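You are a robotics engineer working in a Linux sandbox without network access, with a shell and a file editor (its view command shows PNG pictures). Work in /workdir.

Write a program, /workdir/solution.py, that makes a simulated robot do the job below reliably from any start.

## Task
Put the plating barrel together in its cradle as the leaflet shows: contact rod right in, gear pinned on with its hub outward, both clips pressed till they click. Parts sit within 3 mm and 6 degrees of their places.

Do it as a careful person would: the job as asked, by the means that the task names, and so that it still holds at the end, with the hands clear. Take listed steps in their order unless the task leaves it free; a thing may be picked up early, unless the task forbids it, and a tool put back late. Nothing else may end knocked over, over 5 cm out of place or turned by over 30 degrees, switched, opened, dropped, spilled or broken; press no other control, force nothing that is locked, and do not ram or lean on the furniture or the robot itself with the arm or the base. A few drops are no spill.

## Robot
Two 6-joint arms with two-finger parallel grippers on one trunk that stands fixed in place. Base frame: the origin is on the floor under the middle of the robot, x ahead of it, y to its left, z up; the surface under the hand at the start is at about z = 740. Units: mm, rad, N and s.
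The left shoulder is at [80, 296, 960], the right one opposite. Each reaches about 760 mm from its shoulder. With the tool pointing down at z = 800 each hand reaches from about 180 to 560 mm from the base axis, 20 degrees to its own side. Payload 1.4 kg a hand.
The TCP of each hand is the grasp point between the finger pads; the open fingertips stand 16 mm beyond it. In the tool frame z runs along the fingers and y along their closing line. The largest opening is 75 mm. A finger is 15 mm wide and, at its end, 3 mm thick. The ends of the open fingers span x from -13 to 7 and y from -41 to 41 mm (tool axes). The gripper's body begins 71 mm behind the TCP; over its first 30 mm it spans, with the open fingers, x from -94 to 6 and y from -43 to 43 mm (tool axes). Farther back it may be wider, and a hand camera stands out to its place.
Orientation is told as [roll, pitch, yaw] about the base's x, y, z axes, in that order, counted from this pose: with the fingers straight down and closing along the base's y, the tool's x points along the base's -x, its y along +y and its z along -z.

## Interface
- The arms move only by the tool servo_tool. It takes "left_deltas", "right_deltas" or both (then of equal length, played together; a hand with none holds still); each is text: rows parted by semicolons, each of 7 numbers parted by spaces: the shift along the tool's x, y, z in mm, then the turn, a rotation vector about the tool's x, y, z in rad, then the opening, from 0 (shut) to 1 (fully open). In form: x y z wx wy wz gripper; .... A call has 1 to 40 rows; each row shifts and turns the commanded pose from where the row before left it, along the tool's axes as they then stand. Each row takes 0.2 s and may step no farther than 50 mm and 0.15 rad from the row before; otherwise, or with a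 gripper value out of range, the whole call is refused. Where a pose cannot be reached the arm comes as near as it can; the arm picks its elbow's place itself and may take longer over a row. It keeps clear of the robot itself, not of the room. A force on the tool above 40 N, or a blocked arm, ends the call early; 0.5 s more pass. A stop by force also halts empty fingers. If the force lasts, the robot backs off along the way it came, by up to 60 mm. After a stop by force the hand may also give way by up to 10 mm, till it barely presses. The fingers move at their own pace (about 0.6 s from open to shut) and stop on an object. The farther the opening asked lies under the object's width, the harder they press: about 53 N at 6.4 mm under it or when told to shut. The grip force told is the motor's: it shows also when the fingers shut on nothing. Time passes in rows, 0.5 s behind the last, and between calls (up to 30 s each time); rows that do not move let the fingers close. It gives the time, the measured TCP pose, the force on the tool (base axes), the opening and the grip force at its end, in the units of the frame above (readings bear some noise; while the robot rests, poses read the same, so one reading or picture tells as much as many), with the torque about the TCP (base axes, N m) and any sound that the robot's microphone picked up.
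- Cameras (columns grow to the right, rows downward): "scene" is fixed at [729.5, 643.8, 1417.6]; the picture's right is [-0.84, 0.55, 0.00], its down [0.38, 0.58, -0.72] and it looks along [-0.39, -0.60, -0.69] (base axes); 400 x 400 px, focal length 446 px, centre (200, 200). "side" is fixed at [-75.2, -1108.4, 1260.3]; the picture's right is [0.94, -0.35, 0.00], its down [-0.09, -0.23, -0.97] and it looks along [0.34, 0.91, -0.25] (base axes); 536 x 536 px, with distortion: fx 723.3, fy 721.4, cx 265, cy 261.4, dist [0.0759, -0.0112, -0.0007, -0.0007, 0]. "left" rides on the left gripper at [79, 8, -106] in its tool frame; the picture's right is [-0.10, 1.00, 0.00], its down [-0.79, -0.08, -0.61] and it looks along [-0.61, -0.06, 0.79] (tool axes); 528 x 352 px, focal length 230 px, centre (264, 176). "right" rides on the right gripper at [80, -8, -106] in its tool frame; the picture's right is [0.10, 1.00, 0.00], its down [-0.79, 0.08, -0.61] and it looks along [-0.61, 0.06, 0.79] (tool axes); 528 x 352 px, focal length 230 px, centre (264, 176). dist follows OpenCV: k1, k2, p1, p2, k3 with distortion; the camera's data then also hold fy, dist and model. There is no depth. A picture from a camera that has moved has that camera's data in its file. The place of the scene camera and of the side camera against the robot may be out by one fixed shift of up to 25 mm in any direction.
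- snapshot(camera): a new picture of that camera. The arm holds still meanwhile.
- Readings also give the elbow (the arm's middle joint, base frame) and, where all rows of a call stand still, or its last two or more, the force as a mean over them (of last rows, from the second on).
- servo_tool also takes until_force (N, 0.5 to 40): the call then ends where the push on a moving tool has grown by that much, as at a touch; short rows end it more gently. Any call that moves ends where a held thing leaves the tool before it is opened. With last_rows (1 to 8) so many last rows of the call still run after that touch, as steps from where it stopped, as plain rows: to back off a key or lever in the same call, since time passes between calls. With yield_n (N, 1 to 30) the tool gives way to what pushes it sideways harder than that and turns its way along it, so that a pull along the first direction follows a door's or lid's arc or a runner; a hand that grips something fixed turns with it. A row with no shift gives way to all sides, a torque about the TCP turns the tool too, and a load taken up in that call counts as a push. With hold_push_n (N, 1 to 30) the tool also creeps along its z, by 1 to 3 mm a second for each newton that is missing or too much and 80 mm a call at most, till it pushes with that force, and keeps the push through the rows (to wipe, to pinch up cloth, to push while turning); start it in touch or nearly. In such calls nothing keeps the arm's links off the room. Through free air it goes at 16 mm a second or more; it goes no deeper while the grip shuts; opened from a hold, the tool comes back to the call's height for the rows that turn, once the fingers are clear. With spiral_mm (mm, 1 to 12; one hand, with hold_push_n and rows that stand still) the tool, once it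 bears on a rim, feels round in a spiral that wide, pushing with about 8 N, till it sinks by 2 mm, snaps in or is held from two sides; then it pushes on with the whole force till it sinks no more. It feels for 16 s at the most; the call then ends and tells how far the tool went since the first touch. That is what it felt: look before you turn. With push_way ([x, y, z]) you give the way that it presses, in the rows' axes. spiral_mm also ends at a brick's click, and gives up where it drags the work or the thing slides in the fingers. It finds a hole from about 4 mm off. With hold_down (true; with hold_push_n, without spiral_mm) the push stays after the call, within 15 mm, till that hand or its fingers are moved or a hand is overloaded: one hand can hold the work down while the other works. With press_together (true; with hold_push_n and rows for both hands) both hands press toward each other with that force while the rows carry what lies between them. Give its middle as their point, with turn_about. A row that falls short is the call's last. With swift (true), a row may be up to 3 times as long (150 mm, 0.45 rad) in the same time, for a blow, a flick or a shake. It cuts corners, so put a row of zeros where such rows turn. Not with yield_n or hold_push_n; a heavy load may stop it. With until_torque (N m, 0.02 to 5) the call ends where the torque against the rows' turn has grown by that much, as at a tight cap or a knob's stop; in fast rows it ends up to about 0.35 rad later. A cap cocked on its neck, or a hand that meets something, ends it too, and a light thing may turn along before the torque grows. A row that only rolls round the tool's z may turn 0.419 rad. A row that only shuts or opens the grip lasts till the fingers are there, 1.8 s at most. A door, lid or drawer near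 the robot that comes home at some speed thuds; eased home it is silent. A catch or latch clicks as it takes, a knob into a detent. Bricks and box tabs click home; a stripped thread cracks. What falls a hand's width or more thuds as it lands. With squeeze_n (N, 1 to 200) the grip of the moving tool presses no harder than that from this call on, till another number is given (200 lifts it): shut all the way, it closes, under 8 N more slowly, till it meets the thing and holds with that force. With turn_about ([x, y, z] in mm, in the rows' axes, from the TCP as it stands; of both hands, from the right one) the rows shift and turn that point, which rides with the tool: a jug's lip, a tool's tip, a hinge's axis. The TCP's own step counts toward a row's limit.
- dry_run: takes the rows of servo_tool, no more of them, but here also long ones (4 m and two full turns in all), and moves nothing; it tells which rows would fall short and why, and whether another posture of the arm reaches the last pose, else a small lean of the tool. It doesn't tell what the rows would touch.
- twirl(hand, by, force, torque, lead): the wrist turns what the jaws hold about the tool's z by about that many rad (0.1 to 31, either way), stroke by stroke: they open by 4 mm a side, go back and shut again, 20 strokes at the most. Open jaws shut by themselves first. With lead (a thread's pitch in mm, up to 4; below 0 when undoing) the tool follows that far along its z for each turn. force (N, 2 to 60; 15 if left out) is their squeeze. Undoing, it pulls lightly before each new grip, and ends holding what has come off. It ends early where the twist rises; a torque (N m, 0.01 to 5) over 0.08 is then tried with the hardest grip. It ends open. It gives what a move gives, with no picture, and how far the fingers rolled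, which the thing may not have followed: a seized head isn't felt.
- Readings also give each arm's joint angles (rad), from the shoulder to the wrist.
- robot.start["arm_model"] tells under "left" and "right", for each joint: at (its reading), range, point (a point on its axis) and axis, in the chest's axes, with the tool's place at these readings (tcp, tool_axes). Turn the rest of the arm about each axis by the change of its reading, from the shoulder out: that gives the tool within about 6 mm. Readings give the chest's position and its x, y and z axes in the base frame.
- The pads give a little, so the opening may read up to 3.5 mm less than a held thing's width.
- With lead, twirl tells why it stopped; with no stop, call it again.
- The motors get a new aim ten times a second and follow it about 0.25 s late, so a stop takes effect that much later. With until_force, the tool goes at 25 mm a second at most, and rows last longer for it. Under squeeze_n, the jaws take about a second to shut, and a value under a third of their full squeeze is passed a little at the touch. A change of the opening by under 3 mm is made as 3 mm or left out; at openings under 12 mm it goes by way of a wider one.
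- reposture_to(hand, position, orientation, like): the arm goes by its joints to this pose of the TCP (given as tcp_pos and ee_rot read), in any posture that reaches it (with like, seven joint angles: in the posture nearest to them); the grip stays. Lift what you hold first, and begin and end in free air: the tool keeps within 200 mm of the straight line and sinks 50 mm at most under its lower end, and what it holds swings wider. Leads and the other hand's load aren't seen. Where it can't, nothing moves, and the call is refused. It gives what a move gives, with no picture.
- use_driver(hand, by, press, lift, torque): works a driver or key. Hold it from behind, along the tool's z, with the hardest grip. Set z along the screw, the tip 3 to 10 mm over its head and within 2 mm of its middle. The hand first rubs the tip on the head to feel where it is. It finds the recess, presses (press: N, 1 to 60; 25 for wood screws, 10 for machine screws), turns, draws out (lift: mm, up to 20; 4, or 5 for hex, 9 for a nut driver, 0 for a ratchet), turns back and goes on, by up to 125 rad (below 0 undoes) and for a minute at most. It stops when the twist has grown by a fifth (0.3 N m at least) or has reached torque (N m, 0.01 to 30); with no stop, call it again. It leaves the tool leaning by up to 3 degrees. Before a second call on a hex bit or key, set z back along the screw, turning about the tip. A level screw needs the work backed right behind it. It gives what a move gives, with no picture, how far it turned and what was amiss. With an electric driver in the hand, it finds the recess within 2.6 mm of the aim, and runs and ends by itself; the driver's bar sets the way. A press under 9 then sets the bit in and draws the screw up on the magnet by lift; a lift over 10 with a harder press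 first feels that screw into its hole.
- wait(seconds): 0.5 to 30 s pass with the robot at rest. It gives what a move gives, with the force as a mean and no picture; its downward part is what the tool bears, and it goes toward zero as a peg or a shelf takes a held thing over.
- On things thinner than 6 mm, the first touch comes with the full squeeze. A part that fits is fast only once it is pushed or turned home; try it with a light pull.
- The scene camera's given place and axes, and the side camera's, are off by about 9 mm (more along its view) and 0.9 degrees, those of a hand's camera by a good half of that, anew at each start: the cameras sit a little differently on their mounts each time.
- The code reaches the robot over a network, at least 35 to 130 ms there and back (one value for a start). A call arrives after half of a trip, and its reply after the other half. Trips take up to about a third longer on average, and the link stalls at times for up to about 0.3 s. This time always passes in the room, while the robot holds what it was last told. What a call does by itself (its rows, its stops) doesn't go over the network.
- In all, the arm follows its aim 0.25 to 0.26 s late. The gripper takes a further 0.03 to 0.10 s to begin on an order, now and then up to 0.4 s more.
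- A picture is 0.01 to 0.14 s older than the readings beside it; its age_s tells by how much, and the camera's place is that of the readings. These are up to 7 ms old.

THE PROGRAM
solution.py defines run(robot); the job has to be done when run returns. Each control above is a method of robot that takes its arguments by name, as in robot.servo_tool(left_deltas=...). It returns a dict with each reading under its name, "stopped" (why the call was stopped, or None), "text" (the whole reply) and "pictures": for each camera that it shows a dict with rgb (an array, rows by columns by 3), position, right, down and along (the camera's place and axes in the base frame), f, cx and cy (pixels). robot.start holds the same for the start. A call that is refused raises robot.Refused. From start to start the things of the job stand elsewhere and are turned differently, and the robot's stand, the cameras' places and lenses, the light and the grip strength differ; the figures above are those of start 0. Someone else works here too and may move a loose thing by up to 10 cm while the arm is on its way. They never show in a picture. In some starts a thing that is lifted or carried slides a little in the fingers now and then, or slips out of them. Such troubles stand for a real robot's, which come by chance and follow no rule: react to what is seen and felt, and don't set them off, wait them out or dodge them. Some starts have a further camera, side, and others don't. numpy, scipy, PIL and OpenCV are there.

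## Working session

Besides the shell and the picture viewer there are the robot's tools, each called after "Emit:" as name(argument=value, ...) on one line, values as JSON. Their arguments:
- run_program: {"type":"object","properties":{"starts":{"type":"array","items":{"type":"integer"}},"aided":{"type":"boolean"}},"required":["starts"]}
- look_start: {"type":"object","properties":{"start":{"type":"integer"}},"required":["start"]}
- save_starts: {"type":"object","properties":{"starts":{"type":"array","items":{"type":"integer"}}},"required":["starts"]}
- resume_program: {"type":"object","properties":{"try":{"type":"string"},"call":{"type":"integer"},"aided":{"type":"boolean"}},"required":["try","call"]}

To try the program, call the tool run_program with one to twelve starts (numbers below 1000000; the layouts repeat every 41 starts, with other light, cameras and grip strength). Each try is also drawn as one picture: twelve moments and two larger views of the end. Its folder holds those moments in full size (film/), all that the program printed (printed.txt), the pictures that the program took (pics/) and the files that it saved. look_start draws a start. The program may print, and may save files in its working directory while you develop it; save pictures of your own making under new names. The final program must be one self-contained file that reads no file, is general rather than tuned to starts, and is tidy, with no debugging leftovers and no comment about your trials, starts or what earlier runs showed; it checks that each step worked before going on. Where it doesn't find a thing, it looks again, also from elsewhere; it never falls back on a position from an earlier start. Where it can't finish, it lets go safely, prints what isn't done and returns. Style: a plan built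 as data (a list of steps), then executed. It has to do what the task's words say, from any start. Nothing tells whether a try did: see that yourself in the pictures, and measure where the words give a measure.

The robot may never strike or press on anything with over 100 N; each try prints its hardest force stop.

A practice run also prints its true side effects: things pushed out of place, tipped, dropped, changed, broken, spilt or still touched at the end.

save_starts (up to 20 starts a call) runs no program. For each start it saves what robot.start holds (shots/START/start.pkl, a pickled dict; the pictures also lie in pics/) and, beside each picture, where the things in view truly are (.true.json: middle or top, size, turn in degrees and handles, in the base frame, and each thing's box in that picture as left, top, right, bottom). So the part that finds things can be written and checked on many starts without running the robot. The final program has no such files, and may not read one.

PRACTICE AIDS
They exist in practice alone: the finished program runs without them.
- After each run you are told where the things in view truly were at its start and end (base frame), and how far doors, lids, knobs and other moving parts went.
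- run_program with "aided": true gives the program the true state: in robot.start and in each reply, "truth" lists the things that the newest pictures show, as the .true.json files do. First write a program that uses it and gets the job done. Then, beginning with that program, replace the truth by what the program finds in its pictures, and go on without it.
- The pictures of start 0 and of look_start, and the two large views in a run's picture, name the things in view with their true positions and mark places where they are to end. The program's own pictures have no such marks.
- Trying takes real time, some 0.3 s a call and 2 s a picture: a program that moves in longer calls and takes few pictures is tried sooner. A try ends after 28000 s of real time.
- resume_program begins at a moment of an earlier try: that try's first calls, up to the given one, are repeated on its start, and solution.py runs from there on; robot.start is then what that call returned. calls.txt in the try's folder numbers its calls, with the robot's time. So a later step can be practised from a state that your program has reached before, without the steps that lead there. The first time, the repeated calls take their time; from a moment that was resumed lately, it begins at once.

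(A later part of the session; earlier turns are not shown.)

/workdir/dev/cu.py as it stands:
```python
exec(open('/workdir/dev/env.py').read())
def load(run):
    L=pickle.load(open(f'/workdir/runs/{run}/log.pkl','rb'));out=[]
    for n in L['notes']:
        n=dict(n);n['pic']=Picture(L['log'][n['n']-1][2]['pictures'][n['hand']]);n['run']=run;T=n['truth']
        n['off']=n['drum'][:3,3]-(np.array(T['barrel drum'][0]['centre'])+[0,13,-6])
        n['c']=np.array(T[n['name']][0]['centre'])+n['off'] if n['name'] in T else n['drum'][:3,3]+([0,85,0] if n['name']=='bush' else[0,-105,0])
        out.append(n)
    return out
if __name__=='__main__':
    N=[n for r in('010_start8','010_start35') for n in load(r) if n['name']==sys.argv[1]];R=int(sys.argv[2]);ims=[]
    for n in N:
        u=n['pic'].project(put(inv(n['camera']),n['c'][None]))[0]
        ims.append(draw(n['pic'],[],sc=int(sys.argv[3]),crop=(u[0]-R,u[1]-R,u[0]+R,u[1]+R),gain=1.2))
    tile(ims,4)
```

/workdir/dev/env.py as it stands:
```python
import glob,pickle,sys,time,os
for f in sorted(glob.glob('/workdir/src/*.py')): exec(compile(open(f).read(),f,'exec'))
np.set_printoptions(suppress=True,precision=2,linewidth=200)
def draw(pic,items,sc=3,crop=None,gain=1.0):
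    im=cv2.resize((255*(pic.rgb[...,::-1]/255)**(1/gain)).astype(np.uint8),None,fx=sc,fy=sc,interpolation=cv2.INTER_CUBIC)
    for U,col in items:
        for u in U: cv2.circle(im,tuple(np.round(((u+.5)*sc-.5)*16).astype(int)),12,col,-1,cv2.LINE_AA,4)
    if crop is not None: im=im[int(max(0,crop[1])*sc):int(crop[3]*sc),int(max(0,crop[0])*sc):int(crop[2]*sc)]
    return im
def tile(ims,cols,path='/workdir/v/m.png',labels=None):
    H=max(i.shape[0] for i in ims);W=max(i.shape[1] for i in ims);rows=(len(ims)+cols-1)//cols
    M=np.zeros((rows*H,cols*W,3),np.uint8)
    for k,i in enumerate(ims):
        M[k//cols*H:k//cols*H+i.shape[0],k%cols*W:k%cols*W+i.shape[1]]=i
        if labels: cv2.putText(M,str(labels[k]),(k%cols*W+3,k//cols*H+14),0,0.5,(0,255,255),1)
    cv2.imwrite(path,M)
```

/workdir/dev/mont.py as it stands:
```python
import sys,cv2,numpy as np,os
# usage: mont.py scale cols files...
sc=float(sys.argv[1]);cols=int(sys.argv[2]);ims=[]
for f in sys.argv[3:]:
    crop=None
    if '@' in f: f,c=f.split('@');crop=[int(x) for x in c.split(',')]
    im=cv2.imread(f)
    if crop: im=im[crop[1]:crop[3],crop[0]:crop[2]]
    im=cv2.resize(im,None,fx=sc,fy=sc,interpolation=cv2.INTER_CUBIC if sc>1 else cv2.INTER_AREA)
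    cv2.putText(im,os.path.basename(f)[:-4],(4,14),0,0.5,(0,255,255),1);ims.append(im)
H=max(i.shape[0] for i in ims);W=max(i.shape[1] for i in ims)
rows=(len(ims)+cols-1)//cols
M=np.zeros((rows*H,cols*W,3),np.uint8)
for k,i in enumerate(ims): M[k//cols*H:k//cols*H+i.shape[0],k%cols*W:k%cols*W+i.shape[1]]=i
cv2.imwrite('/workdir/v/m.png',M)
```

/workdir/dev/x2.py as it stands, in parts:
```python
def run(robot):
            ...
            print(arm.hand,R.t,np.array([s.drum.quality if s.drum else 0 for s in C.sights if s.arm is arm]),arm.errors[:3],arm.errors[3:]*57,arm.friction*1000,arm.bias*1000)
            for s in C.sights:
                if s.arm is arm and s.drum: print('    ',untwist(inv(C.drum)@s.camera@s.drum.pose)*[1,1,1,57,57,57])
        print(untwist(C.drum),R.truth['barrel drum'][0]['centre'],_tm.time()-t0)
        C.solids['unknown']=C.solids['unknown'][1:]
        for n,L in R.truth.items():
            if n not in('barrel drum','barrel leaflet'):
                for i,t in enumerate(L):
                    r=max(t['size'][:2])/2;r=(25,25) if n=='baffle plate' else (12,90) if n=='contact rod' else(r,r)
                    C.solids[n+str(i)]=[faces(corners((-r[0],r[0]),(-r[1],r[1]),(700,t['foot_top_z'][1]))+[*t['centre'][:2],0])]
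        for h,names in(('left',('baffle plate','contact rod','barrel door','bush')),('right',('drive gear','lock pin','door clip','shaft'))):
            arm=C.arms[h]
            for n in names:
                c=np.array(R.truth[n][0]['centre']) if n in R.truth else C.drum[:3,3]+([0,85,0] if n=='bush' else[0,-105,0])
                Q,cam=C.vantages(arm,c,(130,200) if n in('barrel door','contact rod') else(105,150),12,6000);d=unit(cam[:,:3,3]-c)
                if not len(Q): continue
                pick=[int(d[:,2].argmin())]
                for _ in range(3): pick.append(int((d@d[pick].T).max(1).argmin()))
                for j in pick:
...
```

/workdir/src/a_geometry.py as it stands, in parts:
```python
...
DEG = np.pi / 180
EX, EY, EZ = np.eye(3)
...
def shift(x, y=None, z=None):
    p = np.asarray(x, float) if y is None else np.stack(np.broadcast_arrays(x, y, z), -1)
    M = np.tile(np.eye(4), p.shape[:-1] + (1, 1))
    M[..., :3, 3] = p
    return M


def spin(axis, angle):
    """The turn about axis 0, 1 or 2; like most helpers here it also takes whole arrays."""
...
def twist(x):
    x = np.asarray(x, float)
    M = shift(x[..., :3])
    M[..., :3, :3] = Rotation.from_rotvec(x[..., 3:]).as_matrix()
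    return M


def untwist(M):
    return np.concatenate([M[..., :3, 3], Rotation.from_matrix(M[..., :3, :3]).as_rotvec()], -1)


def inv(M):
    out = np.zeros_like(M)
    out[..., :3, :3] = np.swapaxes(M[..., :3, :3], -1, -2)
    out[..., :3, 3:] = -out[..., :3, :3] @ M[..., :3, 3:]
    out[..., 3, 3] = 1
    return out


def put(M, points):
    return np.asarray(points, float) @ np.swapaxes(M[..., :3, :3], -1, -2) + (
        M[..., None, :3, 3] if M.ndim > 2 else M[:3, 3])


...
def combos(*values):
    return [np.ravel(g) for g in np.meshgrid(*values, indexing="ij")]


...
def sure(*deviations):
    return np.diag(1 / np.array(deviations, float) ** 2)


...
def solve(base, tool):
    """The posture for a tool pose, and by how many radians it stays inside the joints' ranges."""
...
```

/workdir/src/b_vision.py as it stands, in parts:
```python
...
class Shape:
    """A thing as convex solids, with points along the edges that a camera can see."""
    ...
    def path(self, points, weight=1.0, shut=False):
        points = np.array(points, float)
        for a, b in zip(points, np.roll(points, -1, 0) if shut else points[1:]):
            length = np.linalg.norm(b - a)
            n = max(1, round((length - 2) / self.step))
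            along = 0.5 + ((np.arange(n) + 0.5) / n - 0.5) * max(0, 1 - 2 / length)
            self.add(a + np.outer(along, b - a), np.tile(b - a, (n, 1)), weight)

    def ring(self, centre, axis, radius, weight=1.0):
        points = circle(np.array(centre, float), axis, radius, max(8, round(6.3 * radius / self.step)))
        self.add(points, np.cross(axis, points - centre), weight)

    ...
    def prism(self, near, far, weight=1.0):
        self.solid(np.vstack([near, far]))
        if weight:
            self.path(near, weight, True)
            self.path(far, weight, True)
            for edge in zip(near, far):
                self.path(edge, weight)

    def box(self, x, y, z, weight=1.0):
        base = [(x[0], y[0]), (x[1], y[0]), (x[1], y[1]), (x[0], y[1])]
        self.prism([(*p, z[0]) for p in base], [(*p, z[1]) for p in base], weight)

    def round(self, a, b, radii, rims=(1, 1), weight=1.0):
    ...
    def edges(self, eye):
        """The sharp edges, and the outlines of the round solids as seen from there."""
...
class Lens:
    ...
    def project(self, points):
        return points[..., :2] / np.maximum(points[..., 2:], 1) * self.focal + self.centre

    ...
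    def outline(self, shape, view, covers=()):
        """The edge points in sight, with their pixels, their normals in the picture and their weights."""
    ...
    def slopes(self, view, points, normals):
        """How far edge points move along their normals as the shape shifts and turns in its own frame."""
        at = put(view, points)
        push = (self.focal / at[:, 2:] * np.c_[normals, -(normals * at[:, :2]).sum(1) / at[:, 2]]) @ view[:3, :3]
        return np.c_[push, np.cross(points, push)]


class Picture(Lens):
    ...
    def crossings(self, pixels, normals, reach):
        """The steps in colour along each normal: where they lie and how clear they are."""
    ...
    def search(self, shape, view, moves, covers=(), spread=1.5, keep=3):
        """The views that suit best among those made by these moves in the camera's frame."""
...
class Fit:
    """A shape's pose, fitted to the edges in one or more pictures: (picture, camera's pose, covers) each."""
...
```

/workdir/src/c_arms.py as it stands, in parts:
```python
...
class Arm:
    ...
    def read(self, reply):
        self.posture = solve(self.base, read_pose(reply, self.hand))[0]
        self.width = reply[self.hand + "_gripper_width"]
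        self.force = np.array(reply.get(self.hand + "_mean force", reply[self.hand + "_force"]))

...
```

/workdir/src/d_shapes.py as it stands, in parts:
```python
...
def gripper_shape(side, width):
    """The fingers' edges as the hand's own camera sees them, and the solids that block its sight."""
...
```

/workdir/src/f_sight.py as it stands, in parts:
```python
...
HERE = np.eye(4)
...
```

View /workdir/v/a.png

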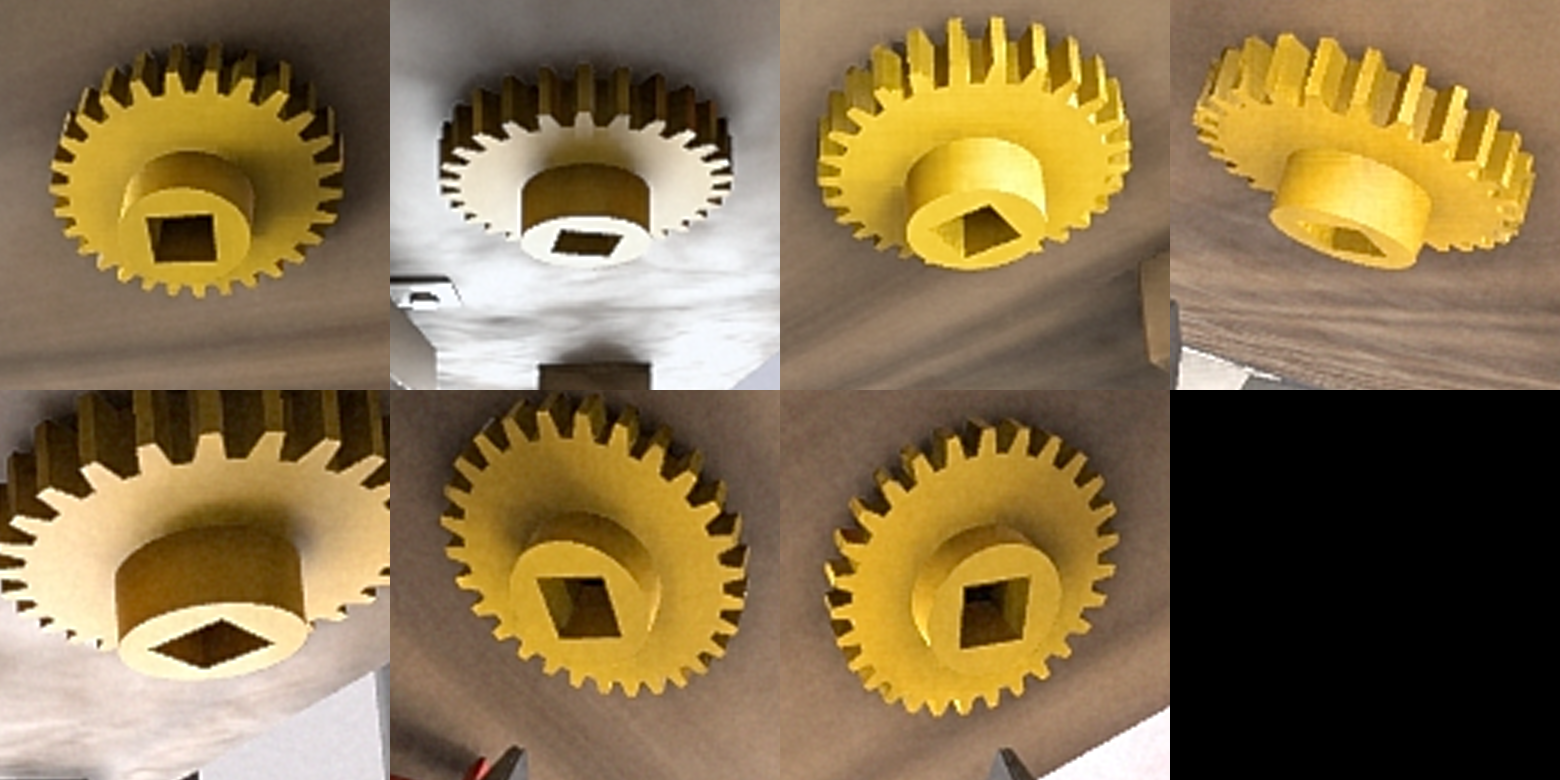

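View /workdir/v/b.png

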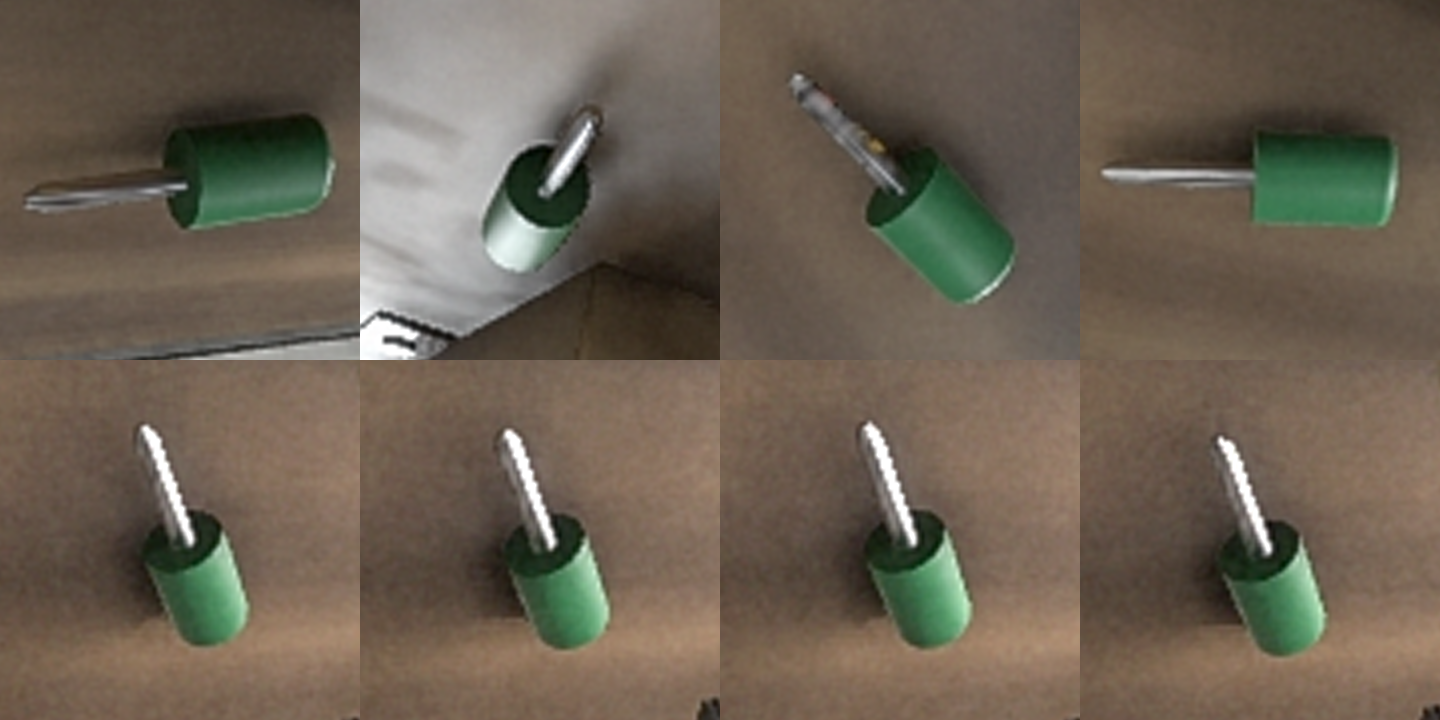

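View /workdir/v/c.png

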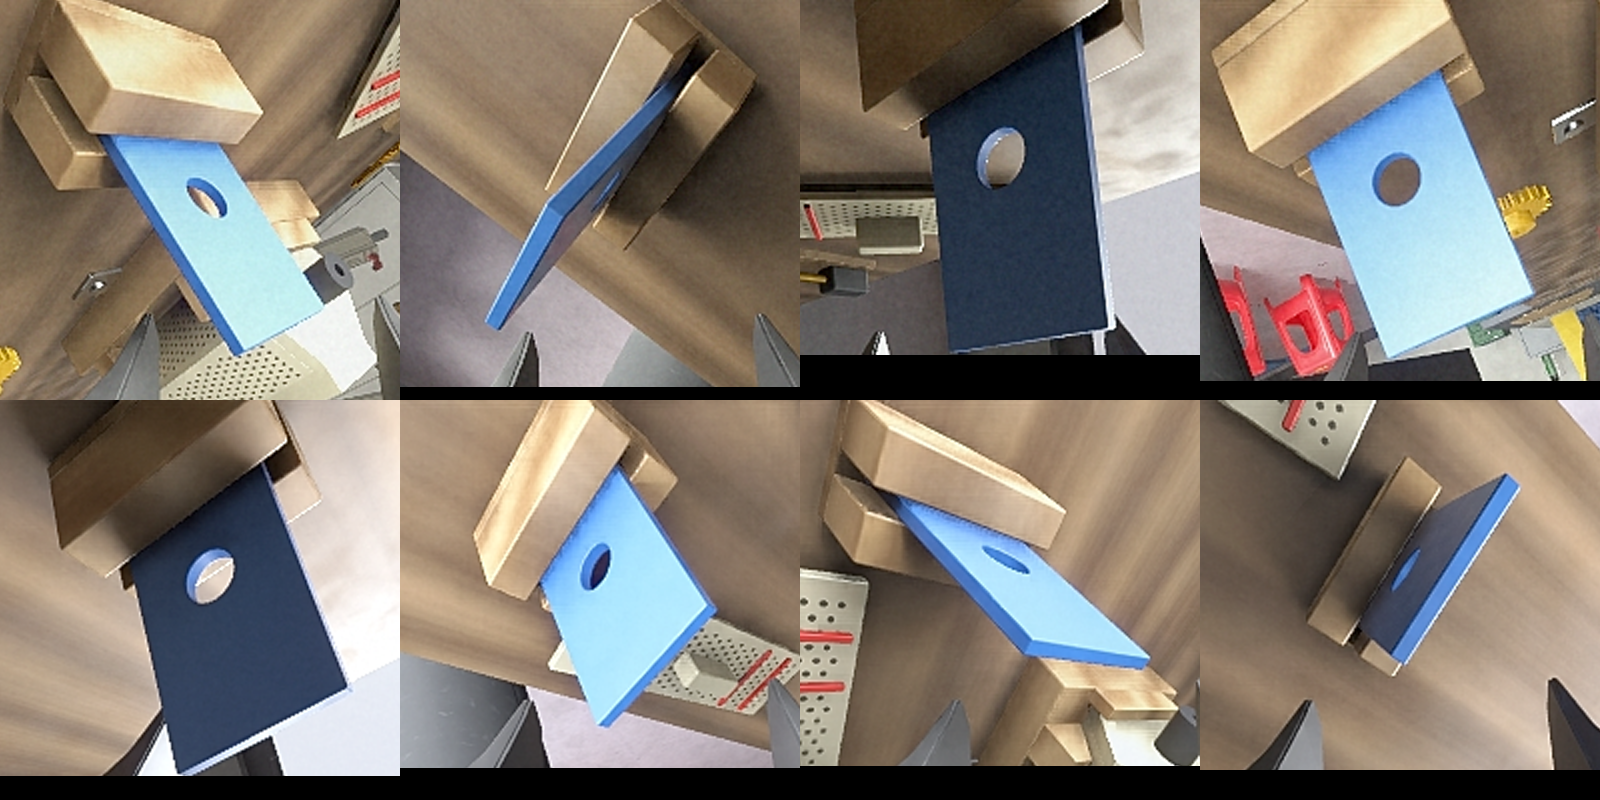

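View /workdir/v/d.png

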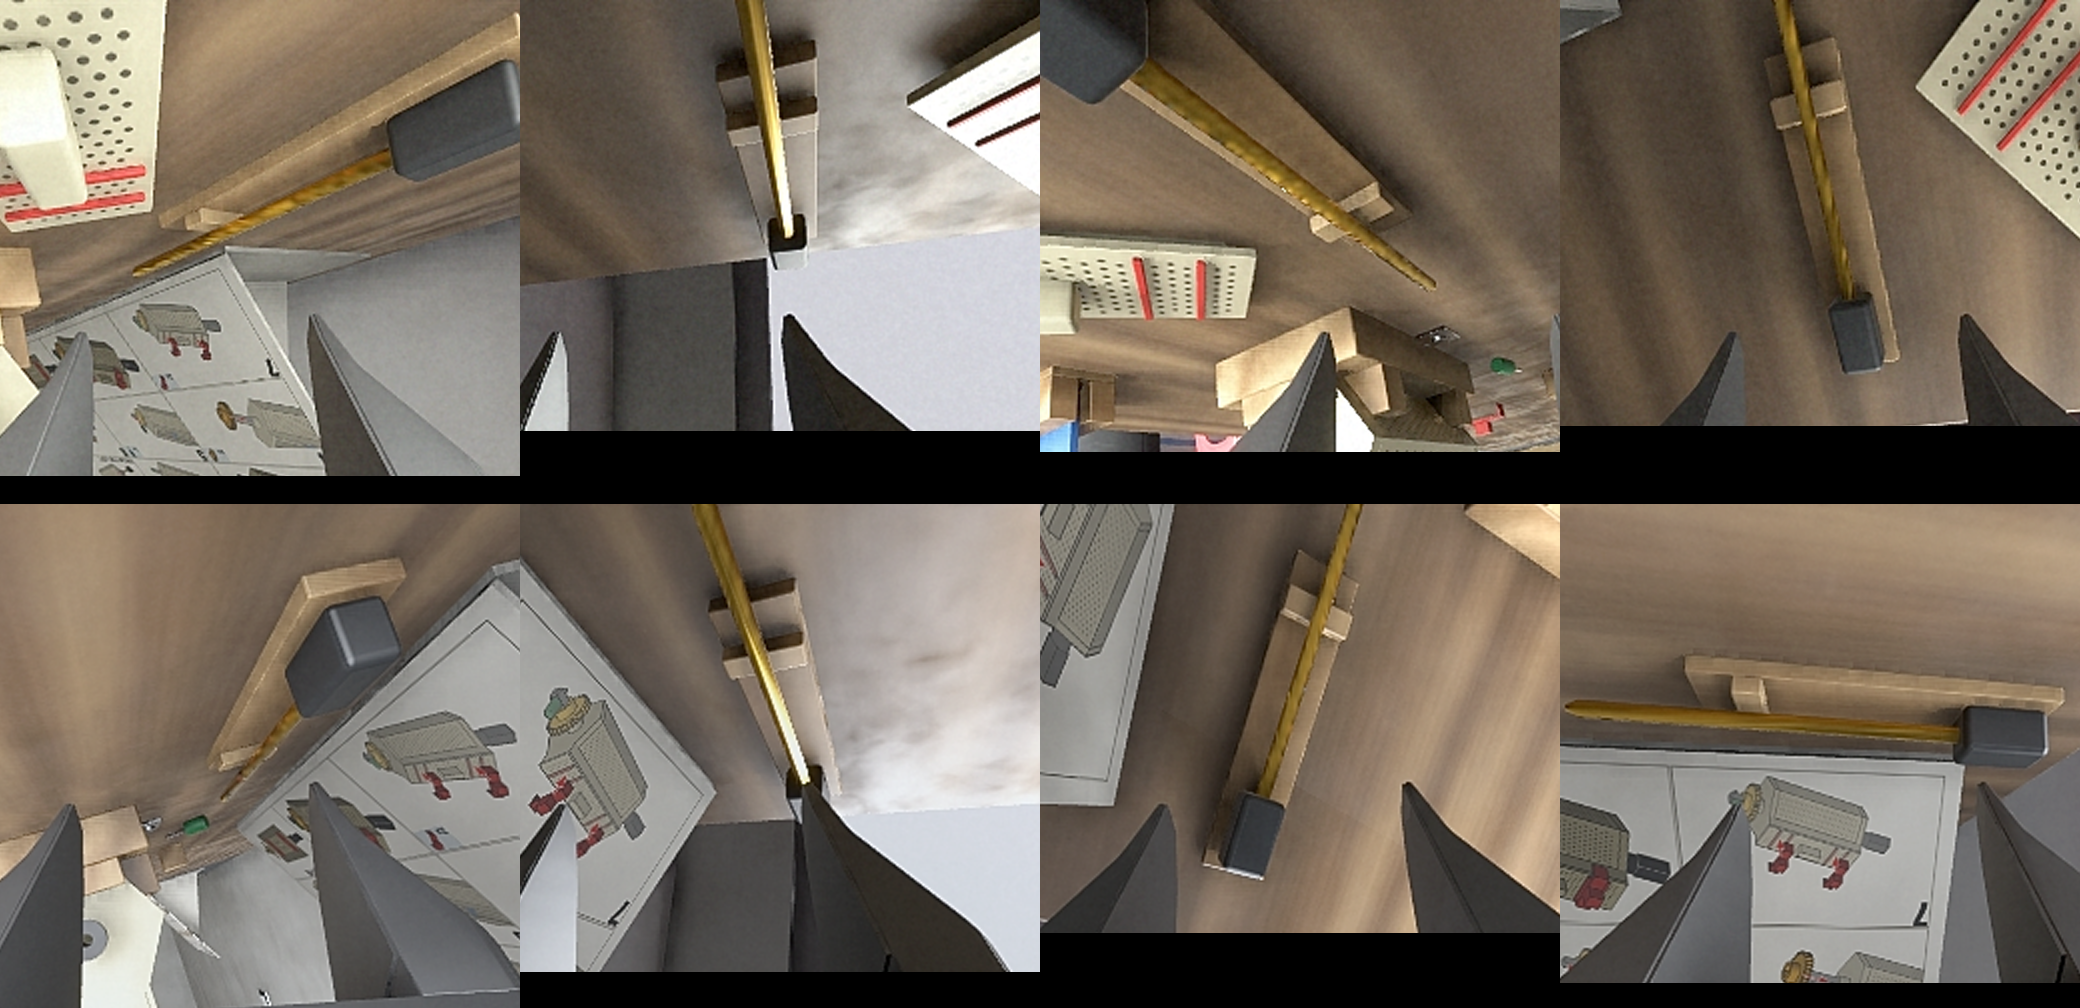

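```bash
cd /workdir; cat > dev/pshape.py <<'E'
exec(open('/workdir/dev/cu.py').read().split("if __name__")[0])
def baffle(w=20.5,t=2,lo=36,hi=45,r=6.7,sh=25,sw=30,st=14,sg=3):
    s=Shape(3.0);s.box((-w,w),(-t,t),(-lo,hi))
    for y in(-t,t): s.ring((0,y,0),EY,r)
    for y in(-1,1): s.box((-sw,sw),(y*sg,y*st),(-lo-5,-lo+sh),0)
    return s
def rod(h=9,hl=30,r=3,L=137,tl=6,tr=1.2,c=0.8):
    s=Shape(3.0);s.box((-h+c,h-c),(c,hl-c),(-h+c,h-c))
    s.round((0,0,0),(0,-L+tl,0),(r,r),(0.5,0));s.round((0,-L+tl,0),(0,-L,0),(r,tr),(0,1))
    return s
def gear(R=28.5,r=24.5,d=8,hr=12.5,H=18,b=6.5,a0=.06,a1=.03,ph=0,n=28):
    s=Shape(2.0);s.round((0,0,0),(0,0,d),(r,r),(0,0),0);s.round((0,0,d),(0,0,H),(hr,hr),(0.5,1))
    s.path([(-b,-b,H),(b,-b,H),(b,b,H),(-b,b,H)],1,True)
    for k in range(n):
        T=spin(2,ph+2*np.pi*k/n);o=np.array([(r*np.cos(a0),-r*np.sin(a0),d),(R,-R*a1,d),(R,R*a1,d),(r*np.cos(a0),r*np.sin(a0),d)])
        s.path(put(T,o),.5)
    return s
def pin(R=6.5,H=19,r=1.6,L=23,tl=3,tr=.6):
    s=Shape(1.5);s.round((0,0,0),(0,0,H),(R,R));s.round((0,0,0),(0,0,tl-L),(r,r),(0,0));s.round((0,0,tl-L),(0,0,-L),(r,tr),(0,1))
    return s
def door(w=25,l=73,t=4,p=6,hw=5.5,hl=14.5,H=20,a=37.5,b=56.5,rw=1.5,rl=21,rh=2,pw=20,pl=64):
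    s=Shape(4.0);s.box((-w,w),(-l,l),(0,t));s.box((-hw,hw),(-hl,hl),(t,H),.5);s.box((-pw,pw),(-pl,pl),(-p,0),.3)
    for y in(-b,-a,a,b): s.box((-rl,rl),(y-rw,y+rw),(t,t+rh),.5)
    return s
def clip(w=7,l=28,t=4,tl=8,tw=7,H=18,d=13,o=29,th=2,li=27.6):
    s=Shape(2.0);s.box((-l,l),(-w,w),(0,t));s.box((-tl,tl),(-tw,tw),(t,H))
    for k in(-1,1): s.prism(*[[(k*li,y,0),(k*o,y,-d),(k*(o-th),y,-d),(k*(li-th),y,0)] for y in(-w,w)])
    return s
import inspect
def defaults(f): return {k:v.default for k,v in inspect.signature(f).parameters.items()}
def guess(n):
    t=n['truth'][n['name']][0];c=n['c'];y=t['yaw']*DEG
    return {'baffle plate':[shift(c[0],c[1],781)@spin(0,a) for a in(-.06,0,.06)],'contact rod':[shift(c+[0,53.5,0])],'drive gear':[shift(c[0],c[1],740)@spin(2,y)],
     'lock pin':[shift(c)@spin(2,y+k*np.pi)@spin(1,np.pi/2)@shift(0,0,2) for k in(0,1)],'barrel door':[shift(c[0],c[1],746)@spin(2,y+np.pi/2)],'door clip':[shift(c[0],c[1],753)@spin(2,y+np.pi/2)]}[n['name']]
def first(n,S):
    n['cov']=[(gripper_shape(1 if n['hand']=='left' else -1,75),inv(n['mount']),1.5)];F=[]
    for g in guess(n):
        v=inv(n['camera'])@g;mv=shift(*combos(np.arange(-5,5.1,.7),np.arange(-5,5.1,.7),[-2,0,2]))
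        for w in [v]+n['pic'].search(S,v,mv,n['cov'],keep=2): F.append(Fit(S,[(n['pic'],HERE,n['cov'])],w,v,sure(2,2,2,.03,.03,.03)))
    f=max(F,key=lambda f:f.quality);n['view']=f.pose;return f
def fitshape(fn,N,P,free,its=6,doubt=1.5):
    P=dict(P)
    for n in N: n['q']=first(n,fn(**P)).quality
    N=[n for n in N if n['q']>.25]
    for it in range(its):
        S=fn(**P);Sd=[fn(**dict(P,**{k:P[k]+1e-5})) for k in free];A=np.eye(len(free))/doubt**2;g=np.zeros(len(free));blur=max(.5,1.2-.2*it)
        for n in N:
            W=[m['camera']@m['view'] for m in N if m['run']==n['run']];E=W[0]@twist(np.median([untwist(inv(W[0])@w) for w in W],0))
            E=inv(n['camera'])@E;pr=sure(1,1,1,.012,.012,.012 if fn is not pin else 1);pic=n['pic']
            f=Fit(S,[(pic,HERE,n['cov'])],n['view'],E,pr,(1,.7,blur));n['view']=v=f.pose;n['q']=f.quality;eye=inv(v)[:3,3]
            al=S.edges(eye)[0];pts,px,nr,w=pic.outline(S,v,n['cov']);idx=[np.abs(al-p).sum(1).argmin() for p in pts]
            J=np.array([((pic.project(put(v,s.edges(eye)[0][idx]))-px)*nr).sum(1)/1e-5 if len(s.edges(eye)[0])==len(al) else np.zeros(len(px)) for s in Sd]).T;J[np.abs(J)>200]=0
            pl,cl=pic.crossings(px,nr,2.5);m=cl/(1+(pl/blur)**2)**2;b=m.argmax(1);r=pl[np.arange(len(b)),b];t=w*m.max(1)/.4;K=pic.slopes(v,pts,nr)
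            B=np.linalg.inv(K.T@(K*t[:,None])+pr);C=J.T@(K*t[:,None]);A+=J.T@(J*t[:,None])-C@B@C.T;g+=J.T@(t*r)-C@B@(K.T@(t*r)-pr@untwist(inv(E)@v))
        d=np.linalg.solve(A,g)
        for k,x in zip(free,d): P[k]+=x*1.3
    print({k:round(float(v),3) for k,v in P.items()});print('sd',np.sqrt(np.diag(np.linalg.inv(A))),'q',np.array([n['q'] for n in N]));return P,N
def show(S,N,R,sc,cols=4):
    ims=[]
    for n in N:
        px=n['pic'].outline(S,n['view'],n['cov'])[1];u=(px.min(0)+px.max(0))/2
        ims.append(draw(n['pic'],[(px,(255,0,255))],sc,(u[0]-R,u[1]-R,u[0]+R,u[1]+R),1.2))
    tile(ims,cols)
ALL=[n for r in('010_start8','010_start35','010_start9') for n in load(r)]
def of(name): return [n for n in ALL if n['name']==name]
E
cat > dev/t11.py <<'E'
exec(open('/workdir/dev/pshape.py').read())
for fn,name,fix in((clip,'door clip',''),(door,'barrel door','p pw pl'),(pin,'lock pin','tl tr'),(rod,'contact rod','c tl tr'),(baffle,'baffle plate','lo sh sw st sg')):
    P=defaults(fn);P,N=fitshape(fn,of(name),P,[k for k in P if k not in fix.split()],8)
    for n in N[::2]: print('   ',untwist(shift(-n['c'])@n['camera']@n['view'])*[1,1,1,57,57,57])
    show(fn(**P),N[:8],{clip:60,door:130,pin:45,rod:130,baffle:100}[fn],{clip:4,door:2,pin:5,rod:2,baffle:2}[fn]);os.system(f'cp /workdir/v/m.png /workdir/v/{fn.__name__}.png')
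for n_ in(24,26,28,30,32):
  for ph in(0,.5):
    S=gear(n=n_,ph=ph*2*np.pi/n_);print(n_,ph,np.array([first(n,S).quality for n in of('drive gear')]))
E
python dev/t11.py
```

```text
{'w': 6.858, 'l': 28.294, 't': 3.504, 'tl': 7.952, 'tw': 6.777, 'H': 17.38, 'd': 13.265, 'o': 28.886, 'th': 3.241, 'li': 28.508}
sd [0.03 0.08 0.05 0.05 0.05 0.07 0.1  0.09 0.07 0.09] q [0.53 0.45 0.38 0.46 0.53 0.48 0.4  0.54 0.42 0.42 0.36 0.44]
    [ -2.15   0.28  -0.32   0.54   0.37 101.08]
    [ -3.15   1.79  -0.06   1.27   0.76 101.37]
    [ -2.99  -0.6   -1.91  -0.26  -0.26 -49.24]
    [ -1.84   0.34  -2.67  -1.07   0.46 -48.8 ]
    [ -2.35  -2.49  -1.03   0.31  -0.24 104.37]
    [ -2.01  -2.21  -1.21  -0.03  -0.64 104.37]
{'w': 24.959, 'l': 72.253, 't': 3.52, 'p': 6.0, 'hw': 5.566, 'hl': 14.853, 'H': 19.121, 'a': 37.049, 'b': 56.136, 'rw': 1.414, 'rl': 21.507, 'rh': 2.1, 'pw': 20.0, 'pl': 64.0}
sd [0.06 0.13 0.05 0.08 0.14 0.12 0.08 0.11 0.03 0.1  0.07] q [0.48 0.58 0.47 0.53 0.44 0.59 0.58 0.63 0.47 0.48 0.51 0.62]
    [-0.79 -1.98 -6.89 -0.12  0.19 36.85]
    [ 0.22 -0.38 -6.73  0.12  0.3  37.2 ]
    [-1.73  0.74 -6.22 -0.14 -0.05  4.42]
    [-2.72  3.74 -7.28  0.16  0.45  5.  ]
    [  -0.      1.46   -5.08   -0.42   -1.   -122.12]
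    [  -1.01    0.     -7.05   -1.85    0.13 -123.08]
{'R': 6.5, 'H': 19.0, 'r': 1.6, 'L': 23.0, 'tl': 3.0, 'tr': 0.6}
sd [1.5 1.5 1.5 1.5] q []Traceback (most recent call last):
  File "/workdir/dev/t11.py", line 5, in <module>
    show(fn(**P),N[:8],{clip:60,door:130,pin:45,rod:130,baffle:100}[fn],{clip:4,door:2,pin:5,rod:2,baffle:2}[fn]);os.system(f'cp /workdir/v/m.png /workdir/v/{fn.__name__}.png')
    ~~~~^^^^^^^^^^^^^^^^^^^^^^^^^^^^^^^^^^^^^^^^^^^^^^^^^^^^^^^^^^^^^^^^^^^^^^^^^^^^^^^^^^^^^^^^^^^^^^^^^^^^^^^^^
  File "<string>", line 63, in show
  File "<string>", line 11, in tile
ValueError: max() iterable argument is empty
```

```bash
cd /workdir; sed -i 's/spin(2,y+k\*np.pi)@spin(1,np.pi\/2)@shift(0,0,2) for k in(0,1)/spin(2,y+k*np.pi\/2)@spin(1,np.pi\/2)@shift(0,0,2) for k in range(4)/' dev/pshape.py; sed -i "s/for fn,name,fix in((clip,'door clip',''),(door,'barrel door','p pw pl'),/for fn,name,fix in(/" dev/t11.py; python dev/t11.py
```

```text
{'R': 6.41, 'H': 18.948, 'r': 1.617, 'L': 22.333, 'tl': 3.0, 'tr': 0.6}
sd [0.04 0.14 0.05 0.14] q [0.44 0.39 0.5  0.4  0.54 0.59 0.56 0.58]
    [  1.46   1.01  -1.45 -76.77  65.79  79.62]
    [  1.03   1.33  -1.63 -78.19  64.41  77.71]
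    [  0.45   0.84  -1.21 -70.    58.07 -28.57]
    [  0.42   1.19  -0.98 -68.36  59.71 -26.47]
{'h': 9.189, 'hl': 29.66, 'r': 3.017, 'L': 136.754, 'tl': 6.0, 'tr': 1.2, 'c': 0.8}
sd [0.04 0.16 0.03 0.68] q [0.46 0.58 0.46 0.4  0.41 0.58 0.39 0.45 0.35 0.28 0.33 0.35]
    [ 0.8  53.34 -0.6   0.11  1.12 -0.3 ]
    [ 1.75 50.78  0.29  0.27  1.15 -0.61]
    [ 1.96 52.31  0.59 -0.19 -0.06 -0.41]
    [ 0.42 51.52  0.57  0.3  -0.04 -0.55]
    [ 4.13 52.5  -0.28  0.1   1.28 -1.31]
    [ 5.59 49.67 -1.4  -0.52  1.1  -0.47]
{'w': 20.211, 't': 1.691, 'lo': 36.0, 'hi': 43.283, 'r': 6.507, 'sh': 25.0, 'sw': 30.0, 'st': 14.0, 'sg': 3.0}
sd [0.07 0.02 0.17 0.07] q [0.56 0.6  0.5  0.56 0.55 0.58 0.72 0.66 0.67 0.52 0.64 0.72]
    [-0.1   0.8  -2.25  0.22 -0.05 -0.42]
    [ 0.03  1.1  -2.82  0.09  0.14 -0.46]
    [-1.89  2.07 -2.55  0.37  0.49 -0.4 ]
    [-1.01  1.24 -1.19  0.12  0.37 -0.63]
    [ 1.58  3.69 -1.48  0.06  0.15 -0.91]
    [ 0.22  3.23 -0.25  0.94  0.4  -1.18]
24 0 [0.39 0.48 0.42 0.49 0.39 0.33 0.37 0.45 0.46 0.31 0.44]
24 0.5 [0.38 0.49 0.4  0.47 0.43 0.33 0.38 0.44 0.46 0.31 0.43]
26 0 [0.39 0.46 0.39 0.48 0.4  0.34 0.37 0.46 0.45 0.28 0.44]
26 0.5 [0.37 0.5  0.43 0.48 0.38 0.34 0.38 0.43 0.44 0.3  0.42]
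28 0 [0.47 0.54 0.49 0.55 0.44 0.44 0.48 0.52 0.51 0.41 0.5 ]
28 0.5 [0.37 0.5  0.37 0.47 0.4  0.35 0.37 0.45 0.48 0.3  0.45]
30 0 [0.37 0.48 0.38 0.48 0.39 0.33 0.36 0.45 0.42 0.31 0.43]
30 0.5 [0.37 0.46 0.4  0.46 0.38 0.32 0.37 0.43 0.45 0.28 0.42]
32 0 [0.36 0.47 0.39 0.45 0.37 0.33 0.36 0.45 0.44 0.27 0.44]
32 0.5 [0.37 0.48 0.4  0.45 0.39 0.33 0.36 0.42 0.42 0.29 0.4 ]
```

View /workdir/v/clip.png

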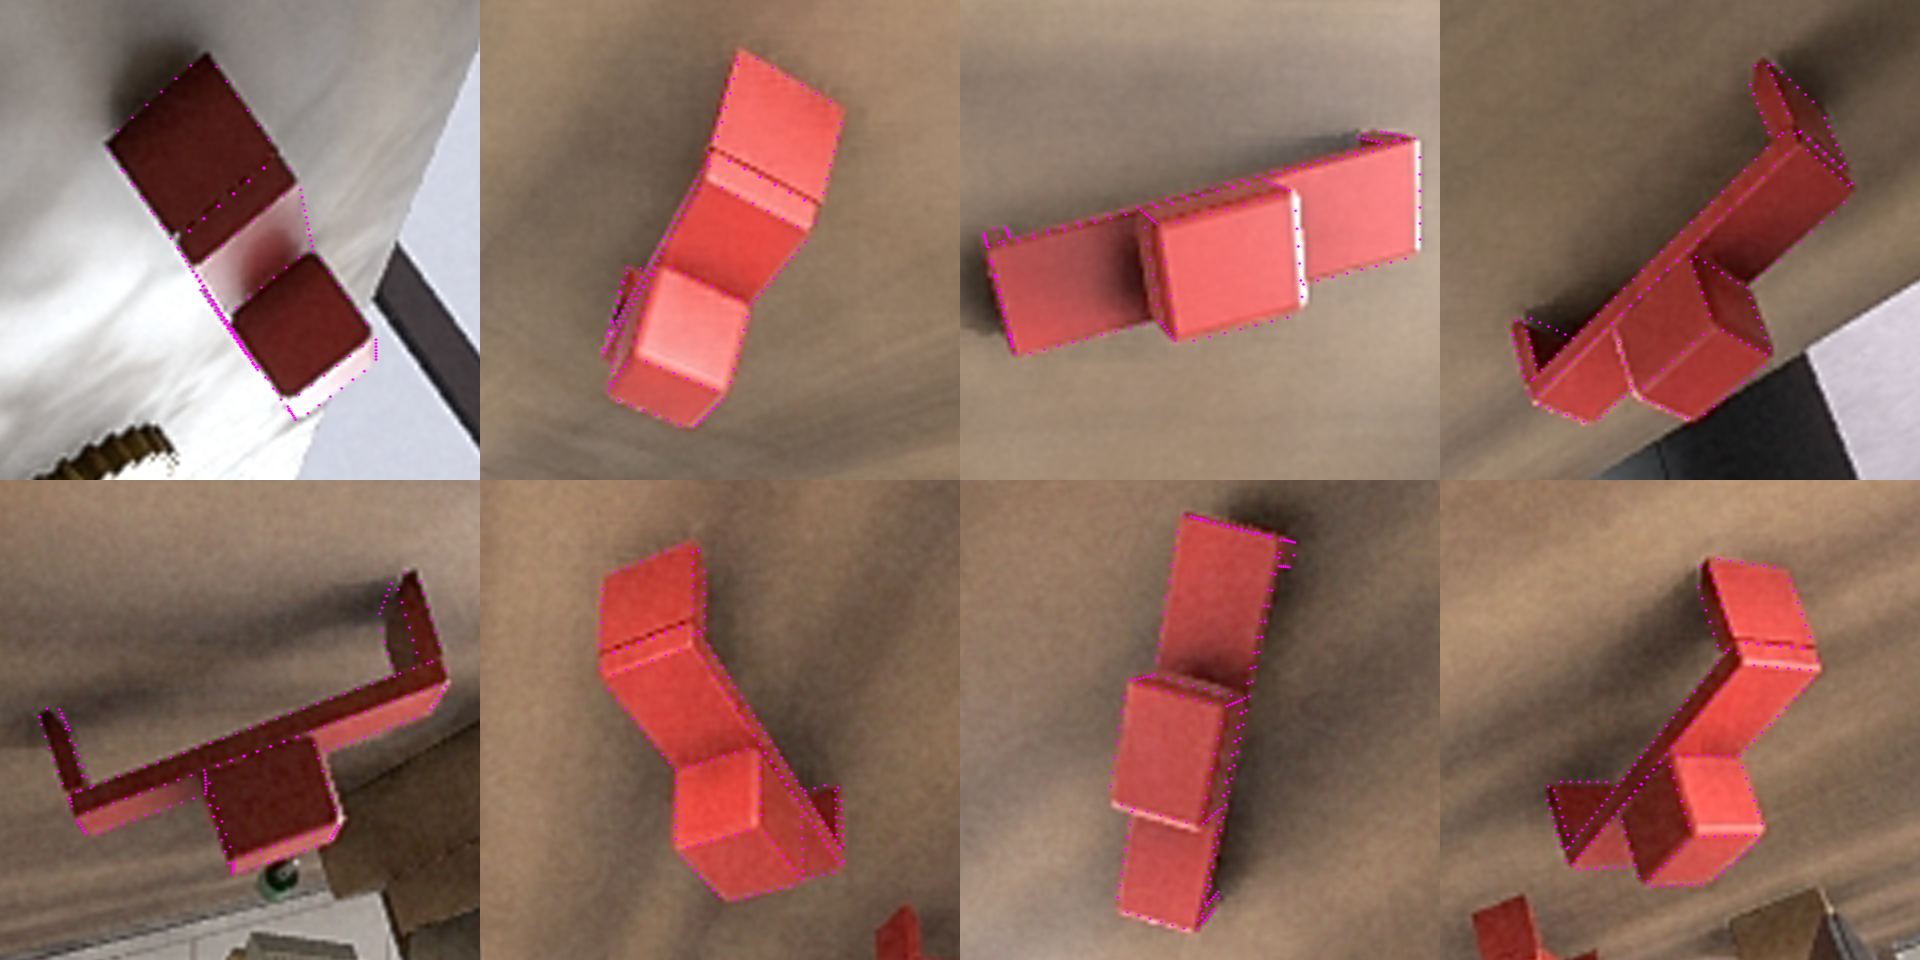

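```bash
cd /workdir; python - <<'E'
s=open('dev/pshape.py').read()
a=s.index('def clip(');b=s.index('import inspect')
s=s[:a]+'''def clip(w=6.86,l=28.4,t=3.5,tl=8,tw=6.8,H=17.4,d=13.3,o=28.8,i=25.4,k=9,e=28):
    s=Shape(2.0);s.box((-l,l),(-w,w),(0,t));s.box((-tl,tl),(-tw,tw),(t,H))
    for m in(-1,1): s.prism(*[[(m*o,y,0),(m*o,y,-d),(m*e,y,-d),(m*i,y,-k),(m*i,y,0)] for y in(-w,w)])
    return s
'''+s[b:]
open('dev/pshape.py','w').write(s)
E
cat > dev/t11.py <<'E'
exec(open('/workdir/dev/pshape.py').read())
for fn,name,fix in((clip,'door clip',''),(gear,'drive gear','n ph a0 a1')):
    P=defaults(fn);P,N=fitshape(fn,of(name),P,[k for k in P if k not in fix.split()],8)
    if fn is gear: P,N=fitshape(fn,of(name),P,['a0','a1','ph'],4,.02);P,N=fitshape(fn,of(name),P,[k for k in P if k not in fix.split()],8)
    for n in N[::2]: print('   ',untwist(shift(-n['c'])@n['camera']@n['view'])*[1,1,1,57,57,57])
    show(fn(**P),N[:8],{clip:60,gear:65}[fn],3);os.system(f'cp /workdir/v/m.png /workdir/v/{fn.__name__}.png')
E
python dev/t11.py;python dev/mont.py 0.75 1 v/gear.png v/pin.png@0,0,1800,450 v/baffle.png@0,0,1600,400 v/rod.png@0,0,2080,520
```

```text
{'w': 6.867, 'l': 28.215, 't': 3.485, 'tl': 7.909, 'tw': 6.772, 'H': 17.356, 'd': 13.38, 'o': 28.676, 'i': 25.346, 'k': 9.945, 'e': 27.128}
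sd [0.03 0.08 0.05 0.05 0.05 0.07 0.1  0.08 0.09 0.31 0.18] q [0.53 0.44 0.37 0.47 0.55 0.46 0.4  0.52 0.43 0.44 0.37 0.48]
    [ -2.15   0.23  -0.3    0.58   0.44 101.1 ]
    [ -3.     1.67  -0.98   0.81   1.24 101.37]
    [ -3.06  -0.64  -1.87  -0.24  -0.25 -49.15]
    [ -1.81   0.28  -2.46  -1.15   0.41 -48.87]
    [ -2.32  -2.76  -0.98   0.21  -0.15 104.25]
    [ -2.14  -2.36  -1.11   0.01  -0.46 104.31]
{'R': 29.074, 'r': 26.648, 'd': 6.624, 'hr': 13.012, 'H': 16.616, 'b': 6.393, 'a0': 0.06, 'a1': 0.03, 'ph': 0.0, 'n': 28.0}
sd [0.09 0.2  0.35 0.04 0.34 0.04] q [0.68 0.71 0.72 0.62 0.19 0.63 0.67 0.62 0.77 0.62 0.74]
{'R': 29.074, 'r': 26.648, 'd': 6.624, 'hr': 13.012, 'H': 16.616, 'b': 6.393, 'a0': 0.06, 'a1': 0.03, 'ph': -0.002, 'n': 28.0}
sd [0.01 0.01 0.  ] q [0.71 0.75 0.75 0.65 0.78 0.66 0.7  0.66 0.8  0.64 0.77]
{'R': 29.057, 'r': 26.63, 'd': 6.981, 'hr': 13.005, 'H': 16.971, 'b': 6.383, 'a0': 0.06, 'a1': 0.03, 'ph': -0.002, 'n': 28.0}
sd [0.09 0.19 0.35 0.04 0.34 0.04] q [0.68 0.71 0.72 0.62 0.75 0.63 0.67 0.63 0.77 0.62 0.75]
    [ -1.88   2.63  -7.79   0.22   0.18 -11.49]
    [ -2.42   1.22  -7.55  -0.2    0.06 -11.39]
    [ -1.74   0.26  -8.62   0.45  -0.23 151.18]
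    [ -1.93   0.31  -8.75   0.2    0.04 151.37]
    [  -3.6    -1.27   -7.89   -0.27    0.57 -105.81]
    [  -2.78   -0.55   -7.6     0.03    0.46 -105.48]
```

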